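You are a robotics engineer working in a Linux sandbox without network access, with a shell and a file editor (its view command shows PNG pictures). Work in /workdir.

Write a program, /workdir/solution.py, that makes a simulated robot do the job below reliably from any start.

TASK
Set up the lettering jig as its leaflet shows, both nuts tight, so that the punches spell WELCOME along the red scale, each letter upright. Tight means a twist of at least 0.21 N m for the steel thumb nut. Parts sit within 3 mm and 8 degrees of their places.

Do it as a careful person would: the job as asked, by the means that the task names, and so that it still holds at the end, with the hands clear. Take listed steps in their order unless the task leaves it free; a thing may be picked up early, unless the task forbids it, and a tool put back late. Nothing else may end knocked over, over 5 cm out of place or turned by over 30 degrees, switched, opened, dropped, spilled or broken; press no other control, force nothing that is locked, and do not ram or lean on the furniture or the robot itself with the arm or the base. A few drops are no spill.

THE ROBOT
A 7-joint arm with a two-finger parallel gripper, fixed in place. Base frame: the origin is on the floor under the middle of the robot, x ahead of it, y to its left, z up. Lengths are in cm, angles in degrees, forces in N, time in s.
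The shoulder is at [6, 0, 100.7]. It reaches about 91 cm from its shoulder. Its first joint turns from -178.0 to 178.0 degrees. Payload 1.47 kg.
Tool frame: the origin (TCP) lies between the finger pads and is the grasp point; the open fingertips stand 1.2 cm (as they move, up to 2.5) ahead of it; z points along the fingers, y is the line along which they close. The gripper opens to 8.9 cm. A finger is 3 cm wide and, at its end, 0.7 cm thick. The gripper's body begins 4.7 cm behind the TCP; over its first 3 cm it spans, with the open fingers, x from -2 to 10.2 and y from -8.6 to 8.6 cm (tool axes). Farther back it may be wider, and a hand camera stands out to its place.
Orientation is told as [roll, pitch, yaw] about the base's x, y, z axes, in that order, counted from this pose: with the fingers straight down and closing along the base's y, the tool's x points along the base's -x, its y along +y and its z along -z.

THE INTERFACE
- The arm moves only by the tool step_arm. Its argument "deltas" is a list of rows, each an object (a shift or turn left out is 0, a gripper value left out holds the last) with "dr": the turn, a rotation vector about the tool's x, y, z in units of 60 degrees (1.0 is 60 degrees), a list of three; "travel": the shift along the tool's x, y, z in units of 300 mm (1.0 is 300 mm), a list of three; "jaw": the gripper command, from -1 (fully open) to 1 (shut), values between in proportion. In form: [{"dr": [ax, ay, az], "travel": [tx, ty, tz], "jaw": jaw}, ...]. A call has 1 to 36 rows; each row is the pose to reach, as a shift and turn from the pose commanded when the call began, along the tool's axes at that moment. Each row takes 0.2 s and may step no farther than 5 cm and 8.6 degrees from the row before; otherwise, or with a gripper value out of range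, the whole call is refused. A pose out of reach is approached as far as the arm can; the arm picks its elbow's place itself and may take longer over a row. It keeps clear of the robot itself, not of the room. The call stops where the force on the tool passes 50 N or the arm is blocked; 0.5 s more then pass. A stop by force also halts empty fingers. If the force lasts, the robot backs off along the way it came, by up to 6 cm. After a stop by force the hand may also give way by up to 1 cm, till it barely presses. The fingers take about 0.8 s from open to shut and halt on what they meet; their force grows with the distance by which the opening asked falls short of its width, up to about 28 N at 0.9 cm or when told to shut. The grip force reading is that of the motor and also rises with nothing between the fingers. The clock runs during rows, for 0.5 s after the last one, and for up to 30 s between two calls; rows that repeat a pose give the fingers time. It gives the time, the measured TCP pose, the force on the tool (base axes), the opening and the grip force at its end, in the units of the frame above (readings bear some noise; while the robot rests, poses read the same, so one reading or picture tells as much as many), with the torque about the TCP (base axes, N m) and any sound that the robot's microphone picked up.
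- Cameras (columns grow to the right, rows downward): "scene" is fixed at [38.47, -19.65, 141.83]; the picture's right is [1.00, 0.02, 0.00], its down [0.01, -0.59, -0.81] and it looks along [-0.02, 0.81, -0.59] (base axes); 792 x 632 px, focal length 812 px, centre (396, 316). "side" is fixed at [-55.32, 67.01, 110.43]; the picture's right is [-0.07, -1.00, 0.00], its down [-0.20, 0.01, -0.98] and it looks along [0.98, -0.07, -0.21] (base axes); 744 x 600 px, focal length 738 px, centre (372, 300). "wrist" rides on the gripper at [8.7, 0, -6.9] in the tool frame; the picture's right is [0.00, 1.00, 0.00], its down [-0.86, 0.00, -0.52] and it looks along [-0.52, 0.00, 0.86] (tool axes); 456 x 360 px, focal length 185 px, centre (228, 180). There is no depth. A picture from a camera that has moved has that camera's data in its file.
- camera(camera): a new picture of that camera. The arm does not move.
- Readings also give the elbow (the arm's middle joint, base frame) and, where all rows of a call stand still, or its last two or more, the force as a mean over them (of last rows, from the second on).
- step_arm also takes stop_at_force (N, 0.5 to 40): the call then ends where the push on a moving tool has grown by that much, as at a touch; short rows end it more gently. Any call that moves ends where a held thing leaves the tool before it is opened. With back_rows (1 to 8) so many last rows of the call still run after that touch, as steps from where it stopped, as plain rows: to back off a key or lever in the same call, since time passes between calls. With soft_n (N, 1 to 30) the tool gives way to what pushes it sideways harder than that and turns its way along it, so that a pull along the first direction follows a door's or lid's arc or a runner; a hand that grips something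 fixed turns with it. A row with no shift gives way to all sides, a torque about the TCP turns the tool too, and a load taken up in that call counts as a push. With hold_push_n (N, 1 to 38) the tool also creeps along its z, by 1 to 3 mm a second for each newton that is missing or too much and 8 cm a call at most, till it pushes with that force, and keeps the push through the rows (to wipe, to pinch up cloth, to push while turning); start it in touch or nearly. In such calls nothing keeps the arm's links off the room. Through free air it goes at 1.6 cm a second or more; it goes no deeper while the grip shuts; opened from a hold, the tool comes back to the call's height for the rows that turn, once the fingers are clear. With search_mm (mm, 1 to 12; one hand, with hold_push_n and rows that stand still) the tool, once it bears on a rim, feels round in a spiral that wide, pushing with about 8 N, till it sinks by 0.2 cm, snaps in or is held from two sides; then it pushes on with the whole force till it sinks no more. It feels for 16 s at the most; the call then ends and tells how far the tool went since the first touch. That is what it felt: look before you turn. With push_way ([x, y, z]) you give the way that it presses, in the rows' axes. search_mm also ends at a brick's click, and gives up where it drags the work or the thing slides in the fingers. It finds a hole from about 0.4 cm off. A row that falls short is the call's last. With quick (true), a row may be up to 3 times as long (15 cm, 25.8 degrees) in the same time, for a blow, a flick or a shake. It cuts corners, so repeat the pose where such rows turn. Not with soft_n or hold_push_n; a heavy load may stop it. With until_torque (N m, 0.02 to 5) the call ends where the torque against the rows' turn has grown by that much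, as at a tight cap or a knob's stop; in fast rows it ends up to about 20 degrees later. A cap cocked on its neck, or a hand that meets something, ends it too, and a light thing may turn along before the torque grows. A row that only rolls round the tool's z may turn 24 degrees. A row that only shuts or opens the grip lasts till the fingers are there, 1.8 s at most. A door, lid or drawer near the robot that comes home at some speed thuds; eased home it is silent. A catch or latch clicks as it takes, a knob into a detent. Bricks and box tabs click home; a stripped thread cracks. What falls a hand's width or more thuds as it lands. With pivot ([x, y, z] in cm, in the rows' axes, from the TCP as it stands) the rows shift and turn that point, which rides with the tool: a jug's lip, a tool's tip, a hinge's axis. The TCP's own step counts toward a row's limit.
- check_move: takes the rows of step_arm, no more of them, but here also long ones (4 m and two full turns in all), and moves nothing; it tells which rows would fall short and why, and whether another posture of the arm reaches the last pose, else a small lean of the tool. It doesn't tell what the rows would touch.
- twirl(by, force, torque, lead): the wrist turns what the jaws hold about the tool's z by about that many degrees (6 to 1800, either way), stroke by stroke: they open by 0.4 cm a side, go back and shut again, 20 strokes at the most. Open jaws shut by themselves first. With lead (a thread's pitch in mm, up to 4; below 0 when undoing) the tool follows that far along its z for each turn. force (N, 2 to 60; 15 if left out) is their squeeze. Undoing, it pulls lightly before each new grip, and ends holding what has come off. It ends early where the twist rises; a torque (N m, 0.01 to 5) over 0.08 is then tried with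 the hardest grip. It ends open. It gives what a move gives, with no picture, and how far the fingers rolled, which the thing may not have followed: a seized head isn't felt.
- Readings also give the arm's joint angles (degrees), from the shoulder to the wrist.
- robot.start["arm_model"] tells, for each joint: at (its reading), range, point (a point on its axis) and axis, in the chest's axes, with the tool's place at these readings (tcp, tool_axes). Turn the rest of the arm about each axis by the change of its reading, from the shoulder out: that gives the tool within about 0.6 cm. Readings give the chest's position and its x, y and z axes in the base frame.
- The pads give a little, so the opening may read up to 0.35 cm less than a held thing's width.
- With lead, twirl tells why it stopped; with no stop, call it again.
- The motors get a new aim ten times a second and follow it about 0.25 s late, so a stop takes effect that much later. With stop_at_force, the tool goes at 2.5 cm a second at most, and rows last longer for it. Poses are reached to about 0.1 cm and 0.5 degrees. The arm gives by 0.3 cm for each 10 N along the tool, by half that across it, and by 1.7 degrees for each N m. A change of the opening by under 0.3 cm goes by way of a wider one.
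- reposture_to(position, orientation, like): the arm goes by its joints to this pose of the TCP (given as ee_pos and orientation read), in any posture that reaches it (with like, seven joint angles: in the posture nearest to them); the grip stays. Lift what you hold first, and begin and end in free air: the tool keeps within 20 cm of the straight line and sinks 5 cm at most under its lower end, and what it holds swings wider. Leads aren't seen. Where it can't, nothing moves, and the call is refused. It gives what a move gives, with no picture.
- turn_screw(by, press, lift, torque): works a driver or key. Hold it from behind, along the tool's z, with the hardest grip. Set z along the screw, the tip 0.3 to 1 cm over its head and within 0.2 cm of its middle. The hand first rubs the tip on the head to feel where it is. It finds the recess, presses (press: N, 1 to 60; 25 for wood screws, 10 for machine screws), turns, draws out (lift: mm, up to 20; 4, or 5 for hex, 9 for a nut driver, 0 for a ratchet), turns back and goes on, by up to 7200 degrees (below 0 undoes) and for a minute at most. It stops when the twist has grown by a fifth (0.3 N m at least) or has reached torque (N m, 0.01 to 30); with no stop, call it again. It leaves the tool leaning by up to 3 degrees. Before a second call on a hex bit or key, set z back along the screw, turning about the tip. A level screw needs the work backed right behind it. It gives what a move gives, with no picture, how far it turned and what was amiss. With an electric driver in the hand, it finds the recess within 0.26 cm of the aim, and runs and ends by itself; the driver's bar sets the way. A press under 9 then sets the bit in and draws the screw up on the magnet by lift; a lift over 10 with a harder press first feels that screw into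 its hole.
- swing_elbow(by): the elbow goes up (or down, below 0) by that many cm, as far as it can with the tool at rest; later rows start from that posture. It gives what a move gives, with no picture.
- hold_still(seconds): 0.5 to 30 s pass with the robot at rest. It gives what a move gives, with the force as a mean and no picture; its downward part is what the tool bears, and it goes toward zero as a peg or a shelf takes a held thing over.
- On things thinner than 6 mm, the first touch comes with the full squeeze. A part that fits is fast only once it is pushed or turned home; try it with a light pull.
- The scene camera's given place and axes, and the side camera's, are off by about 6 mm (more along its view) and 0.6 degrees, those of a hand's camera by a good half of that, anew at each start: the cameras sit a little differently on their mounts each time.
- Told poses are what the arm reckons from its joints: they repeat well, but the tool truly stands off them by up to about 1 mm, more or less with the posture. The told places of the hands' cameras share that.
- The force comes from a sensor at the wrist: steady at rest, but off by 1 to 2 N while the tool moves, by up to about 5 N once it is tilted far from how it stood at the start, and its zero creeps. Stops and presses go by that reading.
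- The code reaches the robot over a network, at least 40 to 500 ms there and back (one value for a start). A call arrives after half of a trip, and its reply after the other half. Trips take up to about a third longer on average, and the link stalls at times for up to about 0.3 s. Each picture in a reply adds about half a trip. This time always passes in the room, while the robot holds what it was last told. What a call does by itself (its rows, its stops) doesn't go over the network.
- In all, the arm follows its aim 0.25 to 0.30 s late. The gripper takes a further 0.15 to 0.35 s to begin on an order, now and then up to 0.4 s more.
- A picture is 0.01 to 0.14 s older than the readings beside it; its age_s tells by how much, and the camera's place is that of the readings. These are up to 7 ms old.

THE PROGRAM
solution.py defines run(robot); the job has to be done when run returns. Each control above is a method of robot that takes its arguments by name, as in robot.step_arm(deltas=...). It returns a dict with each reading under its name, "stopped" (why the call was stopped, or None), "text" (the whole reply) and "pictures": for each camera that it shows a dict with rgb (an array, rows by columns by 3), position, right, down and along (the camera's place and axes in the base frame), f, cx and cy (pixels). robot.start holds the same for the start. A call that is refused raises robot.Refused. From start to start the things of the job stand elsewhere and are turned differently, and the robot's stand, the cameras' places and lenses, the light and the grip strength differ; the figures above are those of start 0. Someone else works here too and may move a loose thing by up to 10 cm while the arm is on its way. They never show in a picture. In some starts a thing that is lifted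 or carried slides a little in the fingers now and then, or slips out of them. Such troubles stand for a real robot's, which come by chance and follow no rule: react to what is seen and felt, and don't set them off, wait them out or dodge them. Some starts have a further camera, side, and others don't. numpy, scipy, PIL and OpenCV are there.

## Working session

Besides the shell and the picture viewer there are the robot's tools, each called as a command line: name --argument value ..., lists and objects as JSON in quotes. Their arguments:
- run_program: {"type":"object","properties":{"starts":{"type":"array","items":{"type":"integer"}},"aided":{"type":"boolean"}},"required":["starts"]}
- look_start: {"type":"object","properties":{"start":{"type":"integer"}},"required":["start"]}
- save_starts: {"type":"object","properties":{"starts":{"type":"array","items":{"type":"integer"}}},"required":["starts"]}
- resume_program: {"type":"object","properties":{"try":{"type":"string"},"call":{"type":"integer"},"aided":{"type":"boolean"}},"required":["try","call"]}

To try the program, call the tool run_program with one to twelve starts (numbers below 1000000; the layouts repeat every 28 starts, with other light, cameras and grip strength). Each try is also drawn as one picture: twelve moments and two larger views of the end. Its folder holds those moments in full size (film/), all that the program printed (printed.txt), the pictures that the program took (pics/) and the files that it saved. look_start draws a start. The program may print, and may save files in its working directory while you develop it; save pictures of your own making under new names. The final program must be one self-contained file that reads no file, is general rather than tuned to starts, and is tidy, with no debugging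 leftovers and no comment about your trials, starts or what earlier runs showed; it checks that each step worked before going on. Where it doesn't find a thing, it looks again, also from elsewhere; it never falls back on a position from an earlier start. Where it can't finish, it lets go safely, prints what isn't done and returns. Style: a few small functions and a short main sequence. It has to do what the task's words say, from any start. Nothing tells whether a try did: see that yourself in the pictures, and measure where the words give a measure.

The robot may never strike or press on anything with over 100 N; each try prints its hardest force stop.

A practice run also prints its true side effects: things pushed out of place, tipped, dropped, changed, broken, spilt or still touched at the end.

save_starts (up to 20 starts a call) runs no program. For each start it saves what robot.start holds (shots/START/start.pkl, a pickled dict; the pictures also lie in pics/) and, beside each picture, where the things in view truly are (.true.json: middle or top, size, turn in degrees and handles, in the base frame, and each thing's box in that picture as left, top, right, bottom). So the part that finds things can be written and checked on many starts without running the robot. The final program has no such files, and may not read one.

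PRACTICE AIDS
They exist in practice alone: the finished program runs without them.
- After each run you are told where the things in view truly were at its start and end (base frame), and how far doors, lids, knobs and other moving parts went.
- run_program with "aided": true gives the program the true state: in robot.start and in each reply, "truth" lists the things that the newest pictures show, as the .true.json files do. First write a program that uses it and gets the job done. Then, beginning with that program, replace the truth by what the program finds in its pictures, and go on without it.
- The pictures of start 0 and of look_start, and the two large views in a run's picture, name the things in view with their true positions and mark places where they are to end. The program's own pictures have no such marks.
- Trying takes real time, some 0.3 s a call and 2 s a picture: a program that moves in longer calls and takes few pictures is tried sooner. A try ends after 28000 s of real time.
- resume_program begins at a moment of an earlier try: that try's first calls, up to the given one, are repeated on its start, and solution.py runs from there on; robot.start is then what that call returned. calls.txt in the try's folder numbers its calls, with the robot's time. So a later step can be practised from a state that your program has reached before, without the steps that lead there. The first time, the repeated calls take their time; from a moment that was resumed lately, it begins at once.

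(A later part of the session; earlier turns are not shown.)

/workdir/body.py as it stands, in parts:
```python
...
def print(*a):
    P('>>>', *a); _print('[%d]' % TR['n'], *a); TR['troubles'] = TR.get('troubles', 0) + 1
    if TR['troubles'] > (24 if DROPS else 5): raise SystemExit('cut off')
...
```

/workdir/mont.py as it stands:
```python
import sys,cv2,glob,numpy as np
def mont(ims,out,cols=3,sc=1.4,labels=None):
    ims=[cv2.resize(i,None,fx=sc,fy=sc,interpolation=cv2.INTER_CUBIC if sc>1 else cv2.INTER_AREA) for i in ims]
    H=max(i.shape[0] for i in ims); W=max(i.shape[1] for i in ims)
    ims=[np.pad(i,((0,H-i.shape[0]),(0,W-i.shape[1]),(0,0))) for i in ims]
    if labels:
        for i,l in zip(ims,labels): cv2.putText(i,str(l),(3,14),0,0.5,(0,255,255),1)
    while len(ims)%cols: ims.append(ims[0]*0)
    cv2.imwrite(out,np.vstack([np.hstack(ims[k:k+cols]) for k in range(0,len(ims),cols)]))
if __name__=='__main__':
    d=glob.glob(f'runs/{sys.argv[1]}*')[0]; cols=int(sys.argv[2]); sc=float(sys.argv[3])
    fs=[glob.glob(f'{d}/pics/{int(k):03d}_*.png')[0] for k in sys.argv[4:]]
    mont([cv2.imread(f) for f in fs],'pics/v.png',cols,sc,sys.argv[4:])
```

```bash
cd /workdir && cat src/5_plan.py src/6_place.py
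```

```text
# ---------------------------------------------------------------- planning

Grip = collections.namedtuple("Grip", "cost pose tool width opening direct")
Delivery = collections.namedtuple("Delivery", "cost goal drop")
LET_GO = 1.0
HIGHEST_DROP = {NUT: 0.45, BAR: 0.9}


def route(start, end):
    """Tool poses in small steps from start to end, with the wrist turning the way that its range allows."""
    places = np.array([start[:3, 3], end[:3, 3]])
    yaws = np.array([bearing(pose[:3, 3] - SHOULDER) + wrist_turn(pose) for pose in (start, end)])
    leans = [inv(level_pose(place, yaw)) @ pose for place, yaw, pose in zip(places, yaws, (start, end))]
    angle = np.hypot(yaws[1] - yaws[0], norm(turn_of(inv(leans[0]) @ leans[1])))
    shares = np.linspace(0, 1, int(max(norm(places[1] - places[0]) / 2.5, angle / 7)) + 2)
    return [level_pose((1 - s, s) @ places, (1 - s, s) @ yaws) @ blend(*leans, s) for s in shares]


def strain(tool, shape):
    """How awkward a tool pose is for the arm, which also has to lift the shape from there."""
    lean, lifted = 180 - tilt(tool), shift(z=2 * shape.half[2] + 4) @ tool
    if lean > 55 or abs(tool[2, 1]) > 0.57 or not (within_reach(tool) and within_reach(lifted)):
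        return np.inf
    return lean / 60 + 2 * abs(tool[2, 1]) + 0.3 * (wrist_turn(tool) / 150) ** 2 + 0.4 * (wrist_bend(tool) < 10)


def way_out(tool):
    """The way up that leads the open fingers along what is between them."""
    way = UP - tool[2, 1] * tool[:3, 1]
    return way / norm(way)


def drawn_back(tool, distance):
    return shift(*distance * way_out(tool)) @ tool


def clearance(tool, gaps, obstacles, margin):
    """How far the hand has to be drawn back to go from one gap to the other clear of the obstacles."""
    points = mapped(tool, np.vstack([hand_points(round(gap, 1)) for gap in gaps]))
    return max(0, sinkage(points, obstacles, margin, way_out(tool)).max() - margin)


def bite(shape, hold, width):
    """How much of a full grip the pads have on a shape at this pose in the tool frame."""
    height, tip, reach = 2 * shape.half[2], tip_length(width), max(0, shape.half[0] - 2)
    along = np.clip(mapped(inv(hold), tip * UP)[0], -reach, reach)
    x, _, z = mapped(hold @ shift(x=along), np.outer(np.linspace(-0.5, 0.5, 101), height * UP)).T
    return min(1, np.mean((np.abs(x) < 1.45) & (z < tip)) * height / min(height, 1.15))


@functools.cache
def handles(shape):
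    """Ways to hold a shape: the cost, the tool pose in its frame, the width, and the room for each finger."""
    width, height = 2 * shape.half[1:]
    middle = (height / 2 - np.clip(height - 0.25, 0.4, 1.3)) * UP
    spins, tip = range(0, 360, 90) if shape.letter else [0], tip_length(width)
    leans, rooms = np.arange(-45, 46, 7.5 if shape.round else 15), ((0.7, 0), (0.3, 0.8))
    ways = [(abs(lean) / 90 + abs(offset) / 4 + cost,
             hand_pose(middle, spin, lean) @ shift(offset, 0, -tip), width, room)
            for spin, lean, offset, (room, cost) in itertools.product(spins, leans, (0, -0.8, 0.8), rooms)]
    if shape.letter:
        ways += [(4, hand_pose(along * UP, spin, lean) @ shift(z=0.45 - tip), width, room) for spin, lean, along, room
                 in itertools.product(spins, (-90, -70, 70, 90), (0, -2, 2), (0.7, 0.3))]
    if shape.round:
        ways += [(4 + cost, turn(x=90) @ shift(z=0.5 - tip), height, room) for room, cost in rooms]
    if shape is NUT:
        ways += [(5 + cost, turn(x=180) @ hand_pose(middle, 0, lean) @ shift(offset, 0, -tip), width, room)
                 for lean, offset, (room, cost) in itertools.product((-45, 45), (0, -0.8, 0.8), rooms)]
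    if shape in (PLATE, BAR):
        ways += [(abs(along) / 2 + cost, shift(x=along) @ hand_pose(middle, 0) @ shift(z=-tip), width, room)
                 for along, (room, cost) in itertools.product((-7, -5, -3, 3, 5, 7), rooms)]
    if shape is BAR:
        ways.append((3, hand_pose(0.35 * UP, 90, 45) @ shift(1.5, 0, -2.5), 2.74, 0.28))
    return ways


def delivery(load, width, goals, obstacles, highest=None):
    """The goal that the hand serves best with its load, and from how high it has to let go; or None."""
    options = [Delivery(strain(goal @ inv(load.pose), load.shape), goal, 0) for goal in goals]
    for cost, goal, _ in sorted(options, key=lambda option: option.cost)[:6]:
        if cost < np.inf:
            drop = clearance(goal @ inv(load.pose), (width, width + LET_GO), obstacles, 0.15)
            if drop < (highest or HIGHEST_DROP.get(load.shape, 2)):
                return Delivery(cost + drop / 3, goal, drop)
    return None


def best_grip(body, goals, obstacles, failures):
    """The best grip on the body, or None; a direct grip can take it to one of the goals at once."""
    shape, options, best = body.shape, [], None
    for frame, (cost, handle, width, room) in itertools.product(shape.turns, handles(shape)):
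        tool = body.pose @ frame @ handle
        cost += strain(tool, shape) + sum(norm(tool[:3, 3] - failed[:3, 3]) < 3
                                          and abs(tool[:3, 1] @ failed[:3, 1]) > 0.85 for failed in failures)
        options.append(Grip(cost, body.pose @ frame, tool, width, width + 2 * room, False))
    for cost, pose, tool, width, opening, _ in sorted(options, key=lambda grip: grip.cost):
        if cost >= (best.cost if best else np.inf):
            break
        tool = drawn_back(tool, max(0, clearance(tool, (width, opening), obstacles, 0.27 * (opening - width)) - 0.1))
        load = Body(shape, inv(tool) @ pose)
        share = bite(shape, load.pose, width)
        if share > 0.3:
            plan = delivery(load, width, goals, obstacles) if width == 2 * shape.half[1] else None
            cost += 2 * (1 - share) + (plan.cost if plan else 2.5 * bool(goals))
            if not best or cost < best.cost:
                best = Grip(cost, pose, tool, width, opening, bool(plan))
    return best


def rested(shape, pose, supports):
    """The pose raised or lowered to lie on the supports, or None if it would not stay so."""
    points = mapped(pose, shape.points)
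    foot = points[points[:, 2] < points[:, 2].min() + 0.25]
    foot[:, 2] = foot[:, 2].min()
    depths = sinkage(foot, supports)
    carried = cv2.convexHull(foot[depths > depths.max() - 0.05, :2].astype(np.float32))
    stays = cv2.pointPolygonTest(carried, pose[:2, 3].tolist(), True) > 0.4 * shape.half[1]
    return shift(z=depths.max()) @ pose if stays else None


def settled(body, supports):
    """The pose of a measured body, made level where it lies flat."""
    pose = max((body.pose @ frame for frame in body.shape.turns), key=lambda pose: pose[2, 2])
    level = level_pose(body.place, heading(pose))
    rest = rested(body.shape, level, [Body(ANVIL_BED, b.pose) if b.shape is ANVIL else b for b in supports])
    if rest is not None and apart(body.shape, pose, rest) < 0.4:
        return rest
    return level if tilt(pose) < (3 if body.shape.letter else 0.8) else pose


# ---------------------------------------------------------------- the workplace

ROUND_ABOUT = ((90, -5), (0, 35), (-90, -5))


class Workplace:
    """The arm and what it knows of the things on the bench.

    The mounted parts have their poses in the anvil's frame, and the load has its pose in the tool frame.
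    """

    def __init__(self, robot):
        self.arm, self.scene = Arm(robot), robot.start["pictures"]["scene"]
        self.furniture, self.loose, self.mounted, self.failures = [], [], [], []
        self.anvil = self.board = self.home = self.load = self.source = None
        self.level = SHOULDER[2] - 26.5

    def jig(self):
        return [self.anvil, *(Body(part.shape, self.anvil.pose @ part.pose) for part in self.mounted)]

    def seats(self, part):
        return [self.anvil.pose @ part.pose @ frame for frame in part.shape.turns]

    def things(self, *but):
        every = (*self.furniture, self.board, *self.jig(), *self.loose)
        return [body for body in every if body and body not in but]

    def area(self, middle, half_x, half_y):
        yaw = heading((self.board or self.anvil).pose) if self.anvil else 0
        return level_pose((*middle[:2], self.level), yaw), half_x, half_y

    def headroom(self, tool, gap=None):
        """How far the tool has to rise to pass well over everything with its load, while it opens to the gap."""
        gaps = np.linspace(self.arm.gap, self.arm.gap if gap is None else gap, 3).round(1)
        points = np.vstack([hand_points(gap) for gap in set(gaps)])
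        if self.load:
            points = np.vstack([points, mapped(self.load.pose, self.load.shape.points)])
        points = mapped(tool, points)
        return max(0, sinkage(points, self.things(), 1.2).max(), self.level + 4 - points[:, 2].min())

    def pass_over(self, target, gap=None):
        poses = route(self.arm.aim, target)
        lifts = np.pad([self.headroom(pose, gap) for pose in poses], 2)
        poses = [shift(z=lifts[k:k + 5].max()) @ pose for k, pose in enumerate(poses)]
        return self.arm.move(*poses[:1] * 2, *poses[1:], *[shift(z=lifts[-3]) @ target] * 3, gap=gap)

    def travel(self, target, gap=None):
        """Goes over whatever stands in the way, to the target or as low over it as is safe.

        An arm that has wound itself up is first straightened out in free air.
        """
        if self.pass_over(target, gap) and self.arm.joints[5] > -45:
            return
        if "force" in (self.arm.stopped or ""):
            raise Trouble("the hand met something on its way")
        way = bearing(self.arm.tool[:3, 3] - SHOULDER)
        free = level_pose((*SHOULDER[:2], self.level), way) @ hand_pose((48, 0, 32), 0, 20)
        self.pass_over(free)
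        if self.arm.tool[2, 3] > self.level + 22:
            self.arm.read(self.arm.robot.swing_elbow(by=25))
            self.arm.repose(free)
        if not self.pass_over(target, gap):
            raise Trouble(f"the arm stopped on its way: {self.arm.stopped}")

    def look_at(self, target, distance, angles=ROUND_ABOUT):
        """Views of the target for each side and lean of the hand, from as near as there is room."""
        views = []
        for side, lean in sorted(angles, reverse=bool(wrist_turn(self.arm.aim) > 0)):
            poses = (viewpoint(target, d, side, lean) for d in range(distance, distance + 30, 2))
            pose = next((pose for pose in poses if self.headroom(pose) == 0), None)
            if pose is not None:
                self.travel(pose)
                views.append(self.arm.look())
        if not views:
            raise Trouble("there is no room to look")
        return views

    def glance(self, target):
        """A view of the target from high over the bench."""
        self.arm.repose(viewpoint(target, 45, 0, 22))
        return self.arm.look()

    def find_anvil(self):
        """Looks over the bench, first where the scene camera points, till it has measured the anvil."""
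        eye, way = np.array(self.scene["position"]), np.array(self.scene["along"])
        middle = bearing(eye + way * (self.level - eye[2]) / way[2] - SHOULDER)
        for swing in (0, 40, -40, 80, -80):
            targets = [mapped(level_pose((*SHOULDER[:2], self.level), middle + swing + side), (68, 0, 0))
                       for side in (-12, 12)]
            views = [self.glance(target) for target in targets]
            for _, self.anvil in find([ANVIL], views, self.area(np.mean(targets, axis=0), 55, 55), (), UPRIGHT)[:1]:
                views.append(self.glance(self.anvil.place))
                if self.calibrate(views) and self.calibrate(views + self.look_at(self.anvil.place, 28)):
                    return
        raise Trouble("the anvil is not to be seen")

    def calibrate(self, views):
        """Fits the anvil and the camera's place on the hand together; tells whether the views bear them out."""
        found = find([ANVIL], views, self.area(self.anvil.place, 30, 30), (), UPRIGHT, wanted=2)
        results = [(0.6, None, np.eye(4))]
        for guess, offset in itertools.product([self.anvil, *(guess for _, guess in found)],
                                               ((0, 0), (0.6, 0), (-0.6, 0), (0, 0.6), (0, -0.6))):
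            anvil, self.arm.lens_error = Body(ANVIL, guess.pose), shift(*offset)
            share = fit([anvil], views, UPRIGHT, [anvil], (12, 9, 7, 5, 3, 2), lens=LENS_PLAY)[0]
            results.append((share * min(1, 2 * tint(anvil, views, ())), anvil, self.arm.lens_error))
        _, self.anvil, self.arm.lens_error = max(results, key=lambda result: result[0])
        if self.anvil:
            self.furnish()
        return bool(self.anvil)

    def find_board(self):
        """Looks for the board on either side of the anvil, which it faces the same way as."""
        for side in (1, -1):
            middles = [mapped(self.anvil.pose, (side * u, -3, 0)) for u in (25, 42)]
            views = [view for middle in middles for view in self.look_at(middle, 38, [(0, 22)])]
            board = Body(BOARD, level_pose((*middles[1][:2], self.level + BOARD.half[2]), heading(self.anvil.pose)))
            if self.refind(board, views) > 0.42 and tint(board, views, ()) > 0.3:
                return board
        raise Trouble("the punch board is not to be seen")

    def furnish(self):
        """Notes the bench, and the room that the leaflet takes up behind the anvil."""
        self.level = self.anvil.place[2] - ANVIL.half[2]
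        foot = level_pose((*self.anvil.place[:2], self.level), heading(self.anvil.pose))
        self.furniture = [Body(BENCH, foot), Body(LEDGE, foot), Body(LEAFLET, foot @ LEAFLET_SEAT)]

    def rack(self):
        return [Body(SPARE_PUNCH, self.board.pose @ shift(u, RACK_LINE, 4)) for u in RACK_SLOTS]

    def sweep(self, variant=0):
        """Close views of the bench round the anvil and the board; each variant looks from other places."""
        du, dv = 5 * np.sin(2.1 * variant), 3 * np.sin(1.3 * variant)
        views = self.look_at(mapped(self.anvil.pose, (du, dv, 0)), 23)
        for u, v, side, lean in ((-12, -9, 0, 35), (-10, 10, -50, 0), (2, 11, 0, 15),
                                 (14, 10, 50, 0), (15, -9, 30, 35), (2, -9, -30, 25)):
            views += self.look_at(mapped(self.board.pose, (u + du, v + dv, 0)), 22, [(side + 6 * du, lean)])
        return views

    def survey(self):
        """Finds everything, and measures by the anvil and the board how the camera sits on the hand."""
        self.find_anvil()
        self.board = self.find_board()
        self.loose = self.rack()
        views, both = self.sweep(), [self.anvil, self.board]
        self.refind(self.board, views)
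        if fit(both, views, UPRIGHT, both, (7, 5, 3, 2, 2), lens=LENS_PLAY).min() < 0.45:
            raise Trouble("the anvil and the board could not be measured")
        self.furnish()
        self.take_stock(views)
        rise = shift(z=self.feel_rise())
        for body in both + self.loose:
            body.pose = rise @ body.pose
        fit(both, views, LEVEL, both, (5, 3, 2, 2), lens=LENS_PLAY)
        self.furnish()
        self.home = self.anvil.pose

    def feel_rise(self):
        """By how much the bench is higher than it looks, felt with the shut fingers on a free spot."""
        for goal, *_ in self.free_spots(SPACER):
            tool = hand_pose(goal[:3, 3] + (tip_length(0) - SPACER.half[2]) * UP, bearing(goal[:3, 3] - SHOULDER))
            if within_reach(tool) and clearance(tool, [0], self.things(), 1.5) < 0.1:
                self.travel(tool, 0)
                if not self.arm.feel(shift(z=1) @ tool, force=3, pace=0.5):
                    if self.arm.feel(shift(z=-1) @ tool, force=3, pace=0.12):
                        return (self.arm.tool - tool)[2, 3]
                break
        raise Trouble("the bench could not be felt")

    def take_stock(self, views):
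        """Notes which punches stand in the rack, and where the other parts lie that are still to be mounted."""
        self.loose = self.rack()
        for spare in self.loose:
            others = self.things(spare)
            score, punch = max(((tint(punch, views, others), punch) for punch in
                                (Body(shape, spare.pose) for shape in PUNCHES.values())), key=lambda pair: pair[0])
            if score > 0.25 and best_of([punch], views, NEARLY_FIXED, others)[0] > 0.25:
                spare.shape = punch.shape
        due = [part for part in PARTS if part not in self.mounted]
        for part in due if due and due[0] in WORD else due[:1]:
            seated = Body(due[0].shape, self.anvil.pose @ part.pose)
            if best_of([seated], views, NEARLY_FIXED, self.things())[0] > 0.5:
                self.loose.insert(0, seated)
        area = self.area(mapped(self.board.pose, (-10, 1, 0)), 45, 18)
        for shapes in ([PLATE], [BAR], RINGS, *([shape] for shape in PUNCHES.values())):
            missing = sum(part.shape in shapes for part in due) - sum(body.shape in shapes for body in self.loose)
            if missing > 0:
                found = find(shapes, views, area, self.things(), wanted=missing)
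                self.loose += [body for k, (score, body) in enumerate(found) if k < missing or score > 0.5]

    def refit_anvil(self, views):
        """Corrects the anvil's pose by a little; a single view counts only where it shows a clear shift."""
        anvil = Body(ANVIL, self.anvil.pose)
        load = [Body(self.load.shape, self.arm.tool @ self.load.pose)] if self.load else []
        if fit([anvil], views, LEVEL, self.things(self.anvil) + load, (5, 3, 2))[0] < 0.3:
            raise Trouble("the anvil is not where it was")
        if len(views) > 1 or apart(ANVIL, anvil.pose, self.anvil.pose) > 0.25:
            self.anvil.pose = level_pose((*anvil.place[:2], self.anvil.place[2]), heading(anvil.pose))

    def refind(self, body, views):
        """Finds the anvil or the board anew, where it may have been moved; tells how well it fits."""
        found, rated = find([body.shape], views, self.area(body.place, 40, 30), (), UPRIGHT), []
        for rough, spin, step in itertools.product((body, *(rough for _, rough in found)), (0, -2, 2), (0, -0.7, 0.7)):
            yaw = heading(rough.pose) + spin + 180 * (rough.pose[:3, 0] @ body.pose[:3, 0] < 0)
            guess = Body(body.shape, level_pose((*rough.place[:2], body.place[2]), yaw) @ shift(y=step))
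            rated.append((fit([guess], views, LEVEL, (), (5, 3, 2))[0] - 0.04 * (norm(guess.place - body.place) > 0.5), guess))
        score, best = max(rated, key=lambda pair: pair[0])
        body.pose = level_pose((*best.place[:2], body.place[2]), heading(best.pose))
        return score

    def look_again(self, variant):
        """Looks under the hand and all over the bench, and notes everything anew."""
        views = self.look_at(np.array([*self.arm.tool[:2, 3], self.level + 1]), 20) + self.sweep(variant)
        for body in (self.anvil, self.board):
            self.refind(body, views)
        self.refit_anvil(views)
        self.take_stock(views)

    def inspect(self, body):
        """Measures a loose thing from near by, or one like it next to its place; tells whether there is any."""
        for _ in range(3):
            views, others = self.look_at(body.place, 15 + round(0.4 * body.shape.half.max())), self.things(body)
            if inside(body.place, self.anvil, 5):
                self.refit_anvil(views)
            seen = Body(body.shape, body.pose)
            rated = [(rating(seen, views, LOOSE, others) + 0.1, seen)]
            if rated[0][0] < 0.7:
                rated += find(RINGS if body.shape.round else [body.shape], views, self.area(body.place, 12, 12), others)
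            score, seen = max(rated, key=lambda pair: pair[0])
            if score < 0.45:
                break
            moved = norm(seen.place - body.place)
            body.shape, body.pose = seen.shape, settled(seen, others)
            if moved < 2:
                if body.shape.letter:
                    body.pose = body.pose @ turn(z=90 * np.argmax(read_letter(body, views, others) + (0.03, 0, 0, 0)))
                return True
        self.loose.remove(body)
        return False

    def locate(self, shape):
        """A loose thing of this shape, freshly measured; those that the fingers have missed come last."""
        def misses(body):
            return sum(inside(tool[:3, 3], body, 3) for tool in self.failures)

        for body in sorted((body for body in self.loose if body.shape is shape), key=misses):
            if self.inspect(body) and body.shape is shape:
                return body
        raise Trouble(f"no {shape.name} is to be seen")

    def measure_load(self, view):
        """Measures how the load sits in the fingers, which leave it free to slide and to swing."""
        shape, held = self.load.shape, self.load.pose
        closing = np.abs(held[1, :3])
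        freedom = [*0.2 - 0.15 * closing, *0.3 + closing]
        rated = []
        for x, z, swing in itertools.product((0, -0.5, 0.5, -1, 1), (0, 0.5, 1, -0.5), (0, -5, 5)):
            if not rated or rated[0][0] < 0.75:
                body = Body(shape, view.tool @ shift(x, 0, z + 1.5) @ turn(y=swing) @ shift(z=-1.5) @ held)
                rated.append((fit([body], [view], freedom, (), (4, 3, 2))[0] - 0.2 * bool(rated), body))
        self.load.pose = inv(view.tool) @ max(rated, key=lambda pair: pair[0])[1].pose

    def free_spots(self, shape):
        """Places where a part can be put down, as lists of poses that it may have there; the best first.

        It is to stand upright, or else to lie on its side; a nut may also be left leaning so that it falls upright.
        """
        frames = [self.board.pose @ shift(u, v, 0) for u in range(-46, 20, 2) for v in range(-11, 2, 2)]
        frames.sort(key=lambda frame: norm(frame[:3, 3] - self.arm.tool[:3, 3]))
        turns = [turn(z=spin) for spin in range(0, 360, 90)] if shape.letter else shape.turns
        stances = [(0, 0), *itertools.product((60, 90) if shape is NUT else (90,), (0, 50, -50, 100, -100, 140, -140))]
        for (lean, way), room, frame in itertools.product(stances, (2.5, 1.2), frames):
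            if lean:
                frame = level_pose(frame[:3, 3], bearing(SHOULDER - frame[:3, 3]) + way) @ turn(y=90)
            pose = rested(shape, frame, [self.board, *self.furniture])
            if (pose is not None and radius(pose[:3, 3]) < 68
                    and sinkage(mapped(pose, shape.points), self.loose + self.jig(), room).max() < 0):
                yield [pose @ turn(y=lean - tilt(pose)) @ frame for frame in turns]
```

```bash
cd /workdir && cat src/7_job.py; echo ------; cat dev.py; echo -----; cat body.py; echo ----; cat mk.sh ed.py
```

```text
# ---------------------------------------------------------------- handling

def close_on(work, tool, width, opening):
    """Feels down to the tool pose and shuts the fingers on something of that width."""
    arm = work.arm
    work.failures.append(tool)
    arm.feel(drawn_back(tool, 2.5), tool, force=4, pace=0.35)
    if norm((arm.tool - tool)[:3, 3]) > 0.7:
        raise Trouble("the fingers met something on their way down")
    arm.set_gap(0)
    if abs(arm.gap - width) > 0.3:
        arm.set_gap(opening)
        raise Trouble("the fingers did not get hold")
    work.failures.pop()


def take(work, body, grip):
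    arm = work.arm
    work.travel(drawn_back(grip.tool, 2.5), grip.opening)
    view, seen, others = arm.look(), Body(body.shape, grip.pose), work.things(body)
    in_sight = len(visible_edges(view, seen, others)[0]) > 0.7 * len(visible_edges(view, seen, ())[0])
    if in_sight and rating(seen, [view], NEARLY_FIXED, others, (4, 2)) < 0.2:
        raise Trouble(f"the {body.shape.name} is no longer where it was")
    close_on(work, grip.tool, grip.width, grip.opening)
    work.load, work.source = Body(body.shape, inv(arm.tool) @ grip.pose), grip.pose
    work.load.pose[1, 3] = 0
    work.loose.remove(body)
    if arm.feel(shift(z=2.5) @ arm.aim, force=18, pace=0.5):
        let_go(work, body.pose)
        raise Trouble(f"the {body.shape.name} is caught")


def let_go(work, pose):
    """Opens the fingers, and expects the load at this pose."""
    work.arm.set_gap(work.arm.gap + LET_GO)
    work.loose.insert(0, Body(work.load.shape, pose))
    work.load = None


def hover(work, goal):
    """Carries the load over its goal and measures it in the fingers; gives the view."""
    work.travel(goal @ inv(work.load.pose))
    view = work.arm.look()
    work.measure_load(view)
    return view


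def lower(work, tool, drop):
    """Lowers the load till the tool is that drop over its pose, feeling for the hole where it is held up.

    It tells whether the load got there, or else is caught on the studs so that it can't be drawn off.
    """
    arm, top = work.arm, work.arm.aim[2, 3]

    def straight(z):
        return make_pose(tool[:3, :3], (*arm.aim[:2, 3], z))

    def height():
        return arm.tool[2, 3] - tool[2, 3] - drop

    for _ in range(5):
        arm.feel(straight(arm.aim[2, 3]), straight(tool[2, 3] + drop - (drop < 0.2)), force=4)
        held_up = height()
        if held_up < 0.55:
            return True
        arm.search(4 if work.load.shape.letter else 2.5)
        if height() > held_up - 0.15:
            arm.wiggle()
        if height() > held_up - 0.15:
            break
    return arm.feel(straight(top), force=12, pace=0.5)


def insert(work, part):
    """Sets the load on the studs or into its slot; it is set aside if it doesn't go on, or is a nut that has slid."""
    arm, load, gripped = work.arm, work.load, work.load.pose
    plan = delivery(load, arm.gap, work.seats(part), work.things())
    for nudge in np.array([0, 0.3, -0.3]) / max(1, load.shape.half[0]) if plan else ():
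        work.refit_anvil([hover(work, plan.goal)])
        if load.shape is NUT and apart(NUT, load.pose, gripped) > 0.4:
            break
        plan = delivery(load, arm.gap, work.seats(part), work.things()) or plan
        tool = plan.goal @ inv(load.pose)
        tool = shift(*nudge * np.cross(tool[:3, 1], UP) - OVERREACH * work.home[:3, 1]) @ tool
        work.travel(tool)
        if lower(work, tool, plan.drop):
            return let_go(work, plan.goal)
    set_aside(work)


def set_aside(work):
    """Puts the load down on a free spot, where it can be gripped anew, or else where it was taken from."""
    arm, load = work.arm, work.load
    plans = (delivery(load, arm.gap, goals, work.things(), 0.4 if load.shape.letter else highest)
             for highest in (0.4, 1.5) for goals in work.free_spots(load.shape))
    plan = next(filter(None, plans), Delivery(0, work.source, 0))
    hover(work, plan.goal)
    work.travel(plan.goal @ inv(load.pose))
    arm.feel(shift(z=-1) @ plan.goal @ inv(load.pose), force=4)
    let_go(work, plan.goal)


def free_hand(work):
    """Puts down whatever is still in the fingers."""
    if work.load:
        work.arm.set_gap(0)
        if work.arm.gap > 0.8:
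            set_aside(work)
    work.load = None


def clear_round(work, body):
    """Sets aside a part that leaves the fingers no room at the body."""
    for other in sorted(work.loose, key=lambda other: norm(other.place - body.place)):
        if (other is not body and other.shape is not SPARE_PUNCH and inside(body.place, other, 14)
                and best_grip(body, [], work.things(body, other), [])):
            if not work.inspect(other):
                return
            grip = best_grip(other, [], work.things(other), work.failures)
            if grip:
                take(work, other, grip)
                return set_aside(work)
    raise Trouble(f"the fingers have no room at the {body.shape.name}")


# ---------------------------------------------------------------- the steps of the job

UPRIGHT_REACH = 70.4


def draw_near(work):
    """Pulls the anvil nearer by its studs, till the upright hand reaches both."""
    arm = work.arm
    for _ in range(12):
        stud = max(mapped(work.anvil.pose, [(u, 0, 2.8) for u in STUDS]), key=radius)
        if radius(stud) <= UPRIGHT_REACH:
            return
        upright = hand_pose(stud + tip_length(0.8) * UP, bearing(stud - SHOULDER))
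        tool = min((tipped(upright, stud, angle) for angle in range(0, 55, 5)), key=lambda pose: strain(pose, NUT))
        work.travel(tool, 2.6)
        close_on(work, tool, 0.8, 2.6)
        pull = min(1.35 * (radius(stud) - UPRIGHT_REACH) + 0.8, 6)
        arm.feel(shift(*-pull * work.home[:3, 1]) @ arm.aim, force=35, pace=0.5)
        arm.set_gap(2.6)
        work.refind(work.anvil, work.look_at(work.anvil.place, 23))
    raise Trouble("the anvil does not come nearer")


def install(work, part):
    """Handles a part till it is seen at its seat."""
    for _ in range(6):
        body = work.locate(part.shape)
        goals = work.seats(part)
        if min(apart(part.shape, body.pose, goal) for goal in goals) < 0.65:
            work.loose.remove(body)
            return work.mounted.append(part)
        grip = best_grip(body, goals, work.things(body), work.failures)
        if not grip:
            clear_round(work, body)
            continue
        take(work, body, grip)
        insert(work, part) if grip.direct else set_aside(work)
    raise Trouble(f"the {part.shape.name} does not get to its seat")


def over_stud(work, stud, height, gap):
    """The upright hand with its fingertips round a stud, at that height in the anvil's frame."""
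    place = mapped(work.anvil.pose, (stud, 0, height + tip_length(gap)))
    return hand_pose(place, bearing(place - SHOULDER))


def nut_height(work, stud):
    """How high the nut sits on a stud, felt with a fingertip on each side."""
    tool = over_stud(work, stud, NUT_HOME + NUT.half[2], 1.8)
    work.travel(tool, 1.8)
    if not work.arm.feel(shift(z=-0.6) @ tool, force=3, pace=0.15):
        raise Trouble("there is no thumb nut on the stud")
    return NUT_HOME + (work.arm.tool - tool)[2, 3]


def tighten(work, stud):
    """Runs a nut down its stud till it takes the torque, and checks that it bears on the bar."""
    arm = work.arm
    work.refit_anvil(work.look_at(mapped(work.anvil.pose, (stud, 0, NUT_HOME)), 15))
    tool = over_stud(work, stud, nut_height(work, stud) - 0.2, 2.7)
    work.travel(tool, 4.2)
    arm.feel(tool, force=4)
    if norm((arm.tool - tool)[:3, 3]) > 0.4:
        raise Trouble("the fingers do not get round the thumb nut")
    for _ in range(6):
        arm.read(arm.robot.twirl(by=720, force=15, torque=0.33, lead=1.25))
        if arm.stopped:
            break
    if "torque" not in (arm.stopped or "") or nut_height(work, stud) > NUT_HOME + 0.52:
        raise Trouble("the thumb nut is not tight")


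def put_back(work):
    """Pushes the anvil back, end by end, till it stands about where it was found."""
    arm = work.arm
    for _ in range(12):
        off = inv(work.home) @ work.anvil.pose
        if norm(off[:3, 3]) < 2.5 and abs(heading(off)) < 15:
            return
        spot = min(((u, -5.1, -0.1) for u in (-7.5, 7.5)), key=lambda spot: mapped(off, spot)[1])
        start, way = mapped(work.anvil.pose, spot), mapped(work.home, spot) - mapped(work.anvil.pose, spot)
        tool = tipped(hand_pose(start + tip_length(0) * UP, heading(work.anvil.pose)), start, 28)
        before = shift(*-1.2 * work.anvil.pose[:3, 1]) @ tool
        work.travel(before, 0)
        if not arm.feel(before, force=4, pace=0.35):
            arm.feel(tool, shift(*way * min(1, 5 / norm(way))) @ tool, force=35, pace=0.4)
            arm.move(shift(*-1.2 * work.anvil.pose[:3, 1]) @ arm.aim)
        work.refind(work.anvil, work.look_at(work.anvil.place, 25))
    raise Trouble("the anvil does not go back to its place")


def persist(work, step):
    """Does a step; after trouble it frees the hand, looks the bench over and tries again."""
    for attempt in range(6):
        try:
            if attempt and work.home is not None:
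                free_hand(work)
                work.look_again(attempt)
            return step()
        except (Trouble, work.arm.robot.Refused) as trouble:
            print(f"Trouble: {trouble}.")
    raise Trouble("it was tried six times")


def withdraw(work):
    """Leaves the hand empty and well over the bench."""
    try:
        free_hand(work)
        if work.anvil:
            work.travel(viewpoint(work.anvil.place, 35, 0, 22))
    except (Trouble, work.arm.robot.Refused) as trouble:
        print(f"The hand could not withdraw: {trouble}.")


def run(robot):
    work = Workplace(robot)
    steps = [("find the parts", work.survey), ("bring the anvil within reach", functools.partial(draw_near, work))]
    steps += [(f"set the {part.shape.name}", functools.partial(install, work, part)) for part in STACK + NUTS]
    steps += [("tighten a thumb nut", functools.partial(tighten, work, u)) for u in (*STUDS, STUDS[0])]
    steps += [(f"set the {part.shape.name}", functools.partial(install, work, part)) for part in WORD]
    steps += [("put the anvil back", functools.partial(put_back, work))]
    try:
        while steps:
            persist(work, steps[0][1])
            steps.pop(0)
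        print("The jig is set up.")
    except Trouble as trouble:
        print(f"Not done, as {trouble}:", "; ".join(name for name, _ in steps))
    withdraw(work)
------


# ---- development helpers
import pickle, time
np.set_printoptions(precision=2, suppress=True, linewidth=160)
def draw(view, bodies, name=None, others=(), sc=2):
    im = cv2.resize(np.clip(view.image ** 2 / 255, 0, 255).astype(np.uint8)[..., ::-1], None, fx=sc, fy=sc, interpolation=cv2.INTER_CUBIC)
    for b in bodies:
        P, _ = visible_edges(view, b, others)
        for p in view.pixels(mapped(b.pose, P)):
            cv2.circle(im, tuple(((p + .5) * sc - .5).round().astype(int).tolist()), 1, (0, 255, 0), -1)
    if name: cv2.imwrite(name, im)
    return im
def six(T): return np.r_[T[:3, 3], turn_of(T)].round(2)
-----


# ---- tracing
TR = dict(w=None, truth=[], views=[], n=0)
KEY = {'door plate': 'plate', 'guide bar': 'bar', 'spacer': 'spacer', 'thumb nut': 'nut', 'anvil': 'anvil', 'punch board': 'board'}
def terr(shape, pose):
    c = [t for t in TR['truth'] if KEY.get(shape.name, 'letter punch') in t['name']]
    if not c: return ''
    t = min(c, key=lambda t: norm(pose[:3, 3] - t['centre']))
    return 'err%s tilt %.0f/%s' % ((pose[:3, 3] - t['centre'] + (2.4 if shape is ANVIL else 0) * UP).round(2), tilt(pose), t.get('tilt'))
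def brd(p):
    w = TR['w']; return mapped(inv(w.board.pose), p).round(1) if w and w.board else p
def wrap(owner, name, after=None, before=None):
    f = getattr(owner, name) if owner else globals()[name]
    def g(*a, **k):
        if before: before(*a, **k)
        r = f(*a, **k)
        if after: after(r, *a, **k)
        return r
    setattr(owner, name, g) if owner else globals().__setitem__(name, g)
def P(*a): _print('[%d]' % TR['n'], *a, file=open('trace.txt', 'a'))
_print = print
def print(*a):
    P('>>>', *a); _print('[%d]' % TR['n'], *a); TR['troubles'] = TR.get('troubles', 0) + 1
    if TR['troubles'] > (24 if DROPS else 5): raise SystemExit('cut off')
wrap(Workplace, '__init__', before=lambda w, r: TR.update(w=w))
wrap(Workplace, 'take_stock', lambda r, w, v: P('stock', ''.join(b.shape.letter or '-' for b in w.loose[:9]), [(b.shape.name[-3:], *brd(b.place).tolist(), round(tilt(b.pose))) for b in w.loose[9:]]))
wrap(Workplace, 'survey', lambda r, w: P('survey lens', six(w.arm.lens_error), 'anvil', six(w.anvil.pose), 'board', six(w.board.pose)))
wrap(Workplace, 'feel_rise', lambda r, w: P('rise %.2f' % r, 'level %.2f' % w.level, brd(w.arm.tool[:3, 3]), w.arm.force, six(w.arm.lens_error)))
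wrap(Workplace, 'refind', lambda r, w, b, v: P('refind', b.shape.name, '%.2f' % r, six(inv(b.pose if w.home is None else w.home) @ b.pose), [round(radius(mapped(b.pose, (u, 0, 0))), 1) for u in STUDS], terr(b.shape, b.pose)))
wrap(Workplace, 'refit_anvil', lambda r, w, v, o=(): P('  anvil', len(v), six(inv(TR['a0']) @ TR['fitted'])[[0, 1, 5]], 'share %.2f' % TR['share'], terr(ANVIL, w.anvil.pose)), lambda w, v, o=(): TR.update(a0=w.anvil.pose))
wrap(None, 'fit', lambda r, *a, **k: TR.update(share=r[0], fitted=a[0][0].pose))
wrap(None, 'rating', lambda r, b, *a, **k: TR['ratings'].append(round(float(r), 2)) if 'ratings' in TR else None)
wrap(None, 'read_letter', lambda r, *a: TR.update(letter=r))
wrap(Workplace, 'inspect', lambda r, w, b: P('inspect', b.shape.name, r, brd(b.place), 'ratings', TR['ratings'][0], max(TR['ratings']), len(TR['ratings']), terr(b.shape, b.pose), TR.get('letter') if b.shape.letter else '', 'in anvil %s' % six(inv(w.anvil.pose) @ b.pose) if inside(b.place, w.anvil, 5) else ''), lambda w, b: TR.update(ratings=[]))
wrap(Workplace, 'measure_load', lambda r, w, v: P('  load', six(inv(TR['h0']) @ w.load.pose), terr(w.load.shape, v.tool @ w.load.pose)), lambda w, v: TR.update(h0=w.load.pose))
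def _grip(g, b, *a):
    P('grip', b.shape.name, None if not g else 'cost %.2f direct %s open %.1f lean %.0f wrist %.0f spare %.1f hold %s cpu %.0f' % (g.cost, g.direct, g.opening, 180 - tilt(g.tool), wrist_turn(g.tool), spare_reach(g.tool), six(inv(g.tool) @ g.pose)[:3], time.process_time() - TR['t']))
wrap(None, 'best_grip', _grip, lambda *a: TR.update(t=time.process_time()))
wrap(None, 'take', before=lambda *a: TR.update(ratings=[]))
wrap(None, 'close_on', lambda r, w, t, *a: P('  closed gap', w.arm.gap, 'off', six(inv(t) @ w.arm.tool)[:3], 'F', w.arm.force, 'hover', TR.get('ratings', [])[-1:]))
wrap(None, 'lower', lambda r, w, g, d: P('  lower', r, 'drop %.2f' % d, (w.arm.tool - g)[:3, 3], turn_of(inv(g) @ w.arm.tool), 'F', w.arm.force))
wrap(Arm, 'wiggle', lambda r, a: P('    wiggle', (a.tool - TR['t0'])[:3, 3], 'z %.2f' % TR['t0'][2, 3], (a.stopped or '')[:70]), lambda a: TR.update(t0=a.tool))
wrap(Arm, 'repose', before=lambda a, t: TR['n'] > 8 and P('REPOSE', a.joints, a.stopped))
wrap(Arm, 'search', lambda r, a, m: P('    search', (a.tool - TR['t0'])[:3, 3], 'z %.2f' % TR['t0'][2, 3], (a.stopped or '')[:70]), lambda a, m: TR.update(t0=a.tool))
wrap(None, 'set_aside', lambda r, w: P('set aside', brd(w.loose[0].place)))
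wrap(None, 'nut_height', lambda r, w, n: P('nut height %.2f' % r))
wrap(None, 'install', lambda r, w, p: P('== installed', p.shape.name))
DROPS = 0.4
_hover = hover
def hover(w, goal):
    rng = TR.setdefault('rng', np.random.default_rng(int(abs(w.anvil.place[0]) * 1e5) + 1))
    target = goal @ inv(w.load.pose)
    if norm((target - w.arm.aim)[:2, 3]) > 12 and inside(goal[:3, 3], w.anvil, 5) and rng.random() < DROPS * (1 if w.load.shape.letter else 1.4):
        poses = route(w.arm.aim, target)
        lifts = np.pad([w.headroom(pose) for pose in poses], 2)
        poses = [shift(z=lifts[k:k + 5].max()) @ pose for k, pose in enumerate(poses)]
        k = rng.integers(1, min(len(poses), 25)); poses = poses[:1] * 3 + poses[1:k + 3]
        rows = as_rows([inv(w.arm.aim) @ p for p in poses]); rows[-3]['jaw'] = float(1 - 2 * (w.arm.gap + 0.8) / WIDEST)
        try: w.arm.read(w.arm.robot.step_arm(deltas=rows))
        except w.arm.robot.Refused: return _hover(w, goal)
        P('DROP', w.load.shape.name, brd((w.arm.tool @ w.load.pose)[:3, 3])); raise Trouble('dropped')
    return _hover(w, goal)
_run = run
def run(robot):
    class R:
        start, Refused = robot.start, robot.Refused
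        def __getattr__(s, k):
            def f(**a):
                TR['n'] += 1
                r = getattr(robot, k)(**a)
                if TR['n'] > (1200 if DROPS else 800): raise SystemExit('cut off')
                if k == 'camera': TR['truth'] = r.get('truth', []); TR['views'].append(1); pickle.dump((TR['n'], r['pictures']['wrist'], TR['w'].arm.gap, TR['truth']), f := open('views.pkl', 'ab')); f.close()
                if k != 'camera': t = make_pose(Rotation.from_euler('xyz', r['orientation'], degrees=True).as_matrix(), r['ee_pos']) @ FINGERS_DOWN; _print(TR['n'], r['t'], k[:4], len(a.get('deltas', ())), np.round(r['joint angles']).astype(int), 'r %.0f z %.0f lean %.0f wrist %.0f spare %.1f' % (radius(t[:3, 3]), t[2, 3], 180 - tilt(t), wrist_turn(t), spare_reach(t)), round(wrist_bend(t)), [l[:150] for l in r['text'].split('\n') if 'out of reach' in l] or '', file=open('joints.txt', 'a'))
                if any(s in r['text'] for s in ('crack', 'thud', 'click')): P('  SOUND', [l[:100] for l in r['text'].split('\n') if any(s in l for s in ('crack', 'thud', 'click'))])
                if k == 'twirl': P('  twirl', r['stopped'], r['ee_pos'], r['torque'])
                if k == 'step_arm' and r['stopped'] and 'stop_at_force' not in a and 'search_mm' not in a: P('  STOP', r['stopped'], r['ee_pos'], r['ft_force'])
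                return r
            return f
    t0 = time.time()
    try: _run(R())
    except SystemExit: _print('cut off')
    except Exception: import traceback; P(traceback.format_exc()); _print('CRASH', traceback.format_exc()[-200:])
    finally:
        w = TR['w']; P('real %.0f cpu %.0f pictures %d MB %d' % (time.time() - t0, time.process_time(), len(TR['views']), __import__('resource').getrusage(0).ru_maxrss / 1024))
        pickle.dump((None, w.arm.lens_error, w.home, w.board and w.board.pose), open('log.pkl', 'wb'))
----
cd /workdir; cat src/*.py dev.py body.py > solution.py; python3 -m py_compile solution.py
def sub(f,a,b):
    f='/workdir/src/'+[x for x in __import__('os').listdir('/workdir/src') if x.startswith(str(f))][0] if isinstance(f,int) else f
    s=open(f).read(); assert s.count(a)==1,(f,a,s.count(a)); open(f,'w').write(s.replace(a,b))
def cut(f,a,b,new):
    f='/workdir/src/'+[x for x in __import__('os').listdir('/workdir/src') if x.startswith(str(f))][0]
    s=open(f).read(); i=s.index(a); j=s.index(b,i) if b else len(s); open(f,'w').write(s[:i]+new+s[j:])
```

```bash
cd /workdir && cat rimset.py; echo ----; cat t44.py; echo ----; cat t45.py; echo ----; cat lg.py; echo ---; cat t40.py; echo ---; cat lab_nut.py; cat tr.sh; ls
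```

```text
from lg import *
import re
def rim_sets(pattern='runs/03[6-9]_*'):
    for d in sorted(glob.glob(pattern)):
        if not os.path.exists(d+'/trace.txt'): continue
        L=[l for l in open(d+'/trace.txt') if ' DATA ' in l]
        if not L: continue
        w,D,_=world(d[5:],34)
        for l in L:
            m=re.match(r'\[\d+\] DATA (\d+) (\d+) (\{.*\}) (\[.*\])',l); n0,n1=int(m[1]),int(m[2]); t=eval(m[3]); pose=np.array(eval(m[4]))
            pose[:3,3]=t['centre']; vs=[D[n] for n in sorted(D) if n0<n<=n1]
            if 70<t['tilt']<110: yield d[5:]+'_%d'%n0,w,vs[:3],vs[4:],pose,t
if __name__=='__main__':
    ims=[]
    for name,w,close,sw,pose,t in rim_sets():
        p=pose[:3,3]; sw=sorted([v for v in sw if v.shows(p[None])[0]],key=lambda v:norm(v.camera[:3,3]-p))[:3]
        row=[crop(v,p,half=32,sc=4) for v in close+sw]; ims+=row+[row[0]*0]*(6-len(row))
    sheet(ims,'pics/a.png',6)
----
from lg import *
for name,upto in (('033_start111',68),('033_start89',110),('033_start89',182)):
    w,D,vs=world(name,upto,12)
    for dx in (0,-1,-2,-3,-4,-6):
        b=Body(ANVIL,w.home@shift(dx)); r=rating(b,vs,LEVEL,()); sh=fit([b],vs,LEVEL,(),(2,))[0]
        print(name,dx,'rating %.2f share %.2f tint %.2f'%(r,sh,tint(b,vs,())),six(inv(w.home)@b.pose)[[0,1,5]])
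----
from lg import *
import re
def test(name,n,label):
    w,D,vs=world(name,n,3)
    t=near(vs[-1],'anvil',(0,0,0))
    w.anvil.pose=level_pose((*t['centre'][:2],w.anvil.place[2]),t['yaw']); fit([w.anvil],vs,LEVEL,[w.anvil],(5,3,2))
    w.mounted=list(STACK); w.loose=[]
    out=[]
    for u in STUDS:
        p=mapped(w.anvil.pose,(u,0,5))
        if norm(vs[1].camera[:3,3]-p)>21: continue
        tn=[x for x in vs[-1].truth if 'nut' in x['name'] and norm(p-x['centre'])<1.5]
        r=[]
        for T in (shift(u,0,5.6),shift(u,0,4.8)@turn(x=180),shift(u,0,4.8)):
            b=Body(NUT,w.anvil.pose@T); s=fit([b],vs,NEARLY_FIXED,w.things(),(5,3,2))[0]; r.append('%.2f/%.2f z%.2f'%(s,tint(b,vs,w.things()),(inv(w.anvil.pose)@b.pose)[2,3]))
        print(name,n,label,u,[(x['centre'][2],x['tilt']) for x in tn],r)
test('033_start87',413,'sunk'); test('033_start103',452,'sunk')
for d in sorted(glob.glob('runs/032_*'))[:10]:
    L=[l for l in open(d+'/trace.txt') if 'inspect thumb nut True' in l and 'in anvil' in l][:1]+[l for l in open(d+'/trace.txt') if 'inspect guide bar True' in l and 'in anvil' in l][-1:]
    for l in L: test(d[5:],int(l[1:l.index(']')]),l.split()[3])
----
from lib import *
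class Lazy(dict):
    def __getitem__(s,n):
        p,g,T=dict.__getitem__(s,n); s.arm.gap=g; v=View(p,s.arm); v.gap=g; v.truth=T; return v
def load_run(name):
    import gc; gc.collect()
    V,L,home,B=pickle.load(open(f'/workdir/runs/{name}/log.pkl','rb'))
    if V is None:
        V=[]; f=open(f'/workdir/runs/{name}/views.pkl','rb')
        while f.peek(1): V.append(pickle.load(f))
    D=Lazy({n:(p,g,T) for n,p,g,T in V}); D.arm=FakeArm(L)
    for n in sorted(D)[:14]: D[n]
    return D,home,B
def crop(view,point,bodies=(),half=45,sc=4,others=()):
    im=draw(view,bodies,others=others,sc=sc); c=((view.pixels(np.array(point))+.5)*sc).astype(int); h=half*sc
    im=cv2.copyMakeBorder(im,h,h,h,h,cv2.BORDER_CONSTANT); c=np.clip(c,0,np.array(im.shape[1::-1])-2*h)
    return im[c[1]:c[1]+2*h,c[0]:c[0]+2*h]
def near(view,key,p): return min((t for t in view.truth if key in t['name']),key=lambda t:norm(np.subtract(t['centre'],p)))
def sheet(ims,name,cols=4):
    ims=list(ims)+[ims[0]*0]*(-len(ims)%cols)
    cv2.imwrite(name,np.vstack([np.hstack(ims[i:i+cols]) for i in range(0,len(ims),cols)]))
def world(name,upto=27,k=9):
    D,home,B=load_run(name); w=Workplace.__new__(Workplace); w.arm=D.arm; w.furniture,w.loose,w.mounted,w.failures=[],[],[],[]; w.load=None
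    w.anvil,w.board,w.home=Body(ANVIL,home),Body(BOARD,B),home; w.furnish(); w.loose=w.rack()
    return w,D,[D[n] for n in [n for n in sorted(D) if n<=upto][-k:]]
---
from lg import *
import sys
def mk(V):
    arm=FakeArm(); out=[]
    for n,p,g,T in V:
        arm.gap=g; v=View(p,arm); v.truth=T; v.n=n; out.append(v)
    return arm,out
def sets():
    for f in sorted(glob.glob('sv/*.pkl'),key=lambda f:int(f[3:-4])):
        V,(L,home,B)=pickle.load(open(f,'rb')); st=int(f[3:-4])
        if st==87: yield '87a',V[7:21],L,home,B; V=V[-14:]
        elif st in (89,93): V=V[-14:]
        elif st==80: V=V[-13:]
        yield str(st),V,L,home,B
def truth(views,key):
    return next(t for v in views for t in v.truth if key in t['name'])
if __name__=='__main__':
  R={}
  for st,V,L,home,B in sets():
    arm,vs=mk(V); gl,bv,sw=vs[:-11],vs[-11:-9],vs[-9:]
    w=Workplace.__new__(Workplace); w.arm=arm; w.anvil=w.board=None; w.level=74.2
    fa=find([ANVIL],gl,w.area(home[:3,3],30,30),(),UPRIGHT)
    w.anvil=fa[0][1]; w.level=w.anvil.place[2]-0.9
    fb=find([BOARD],bv,w.area(mapped(w.anvil.pose,(42,-3,0)),45,35),(),UPRIGHT)
    b=fb[0][1]; flip=b.pose[:3,0]@w.anvil.pose[:3,0]<0
    b.pose=b.pose@turn(z=180*flip); p0=b.pose
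    r2=rating(b,bv,UPRIGHT,(),(7,5,3,2))
    R[st]=w.anvil.pose,p0,b.pose
    print(st,'anvil %.2f'%fa[0][0],[round(s,2) for s,_ in fa[1:]],six(inv(home)@w.anvil.pose)[[0,1,2,5]],'board %.2f'%fb[0][0],[round(s,2) for s,_ in fb[1:]],flip,six(inv(B)@p0)[[0,1,2,5]],'%.2f'%r2,six(inv(B)@b.pose)[[0,1,2,5]],flush=True)
  pickle.dump(R,open('sv_rough.pk','wb'))
---

DROPS = 0
def lab(robot):
    work = Workplace(robot); work.survey()
    def true_nut(p):
        work.arm.look()
        t = min((t for t in TR['truth'] if 'nut' in t['name']), key=lambda t: norm(p - t['centre'])); return t
    for k in range(2):
        body = [b for b in work.loose if b.shape is NUT][-1]
        if not work.inspect(body): continue
        try:
            # treat it as upside down, so that the chain turns it over; twice
            for rnd in range(2):
                body.pose = body.pose @ turn(x=180) if tilt(body.pose) < 90 else body.pose
                grip = best_grip(body, [], work.things(body), work.failures)
                if not grip: P('no grip'); break
                take(work, body, grip); t0 = time.process_time(); set_aside(work); body = work.loose[0]
                P('LYING?', six(body.pose), 'tilt %.0f' % tilt(body.pose), 'cpu %.0f' % (time.process_time() - t0))
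                n0 = TR['n']; work.look_at(body.place, 16); t = true_nut(body.place)
                if rnd == 0: work.sweep(k)
                P('DATA', n0, TR['n'], t, body.pose.tolist())
                body.pose[:3, 3] = t['centre']
                if not 70 < t['tilt'] < 110: break
                ways = [w for w in handles(NUT) if w[2] < 2]
                global_handles = handles
                globals()['handles'] = lambda s: ways
                grip = best_grip(body, [], work.things(body), work.failures); globals()['handles'] = global_handles
                rating_ = rating; globals()['rating'] = lambda *a: 1
                try: take(work, body, grip)
                finally: globals()['rating'] = rating_
                t0 = time.process_time(); set_aside(work); body = work.loose[0]
                P('TOPPLED?', 'tilt %.0f' % tilt(body.pose), 'cpu %.0f' % (time.process_time() - t0))
                n0 = TR['n']; work.inspect(body); t = true_nut(body.place)
                P('FLAT', n0, TR['n'], t)
        except Trouble as e:
            print('Trouble', e); free_hand(work)
_run = lab
# tr.sh run from to
grep -v "refind punch\|  anvil\|== inst" runs/$1/trace.txt | awk -F'[][]' -v a=$2 -v b=$3 '$2>=a && $2<=b' | sed 's/stopped in row [0-9]*: //; s/it sank and bears again, or is held from two sides;/sank/; s/ratings //; s/  */ /g; s/\[ /[/g; s/-0\. /0 /g; s/-0\.\]/0]/g; s/ cpu [0-9]*//' | cut -c1-${4:-150}
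__pycache__
base.py
body.py
body_insert.py
close.py
dbg.py
dev.py
e1.py
e2.py
e3.py
e4.py
ed.py
errs.py
geo.py
hand.pkl
jj.py
lab_nut.py
lg.py
lib.py
logs.py
mk.sh
mksv.py
mont.py
nut.pkl
nutdata.py
pics
ref.pkl
rimset.py
runs
shots
solution.py
solution_dbg.py
src
src_033
src_old28
start0
sv
sv_rough.pk
t1.py
t10.py
t11.py
t12.py
t13.py
t14.py
t15.py
t16.py
t17.py
t18.py
t19.py
t2.py
t20.py
t21.py
t22.py
t23.py
t24.py
t25.py
t26.py
t27.py
t28.py
t29.py
t3.py
t30.py
t31.py
t32.py
t33.py
t34.py
t35.py
t36.py
t37.py
t38.py
t4.py
t40.py
t41.py
t42.py
t43.py
t44.py
t45.py
t5.py
t6.py
t7.py
t8.py
t9.py
tab.py
tmp_target.py
tr.sh
trace_body.py
truth.py
```

```bash
cd /workdir && cat lib.py && python3 rimset.py && python3 -c "
import cv2; print(cv2.imread('pics/a.png').shape)"
```

```text
import glob, json, os
exec(''.join(open(f).read() for f in sorted(glob.glob('/workdir/src/*.py'))) + open('/workdir/dev.py').read())
from mont import mont
class FakeArm:
    def __init__(s, lens=np.eye(4), gap=8.88): s.lens_error=lens; s.gap=gap; s.casts=[]
def picture(path):
    j=json.load(open(path.replace('.png','.json'))); j['rgb']=cv2.imread(path)[...,::-1]; return j
(1280, 1536, 3)
```

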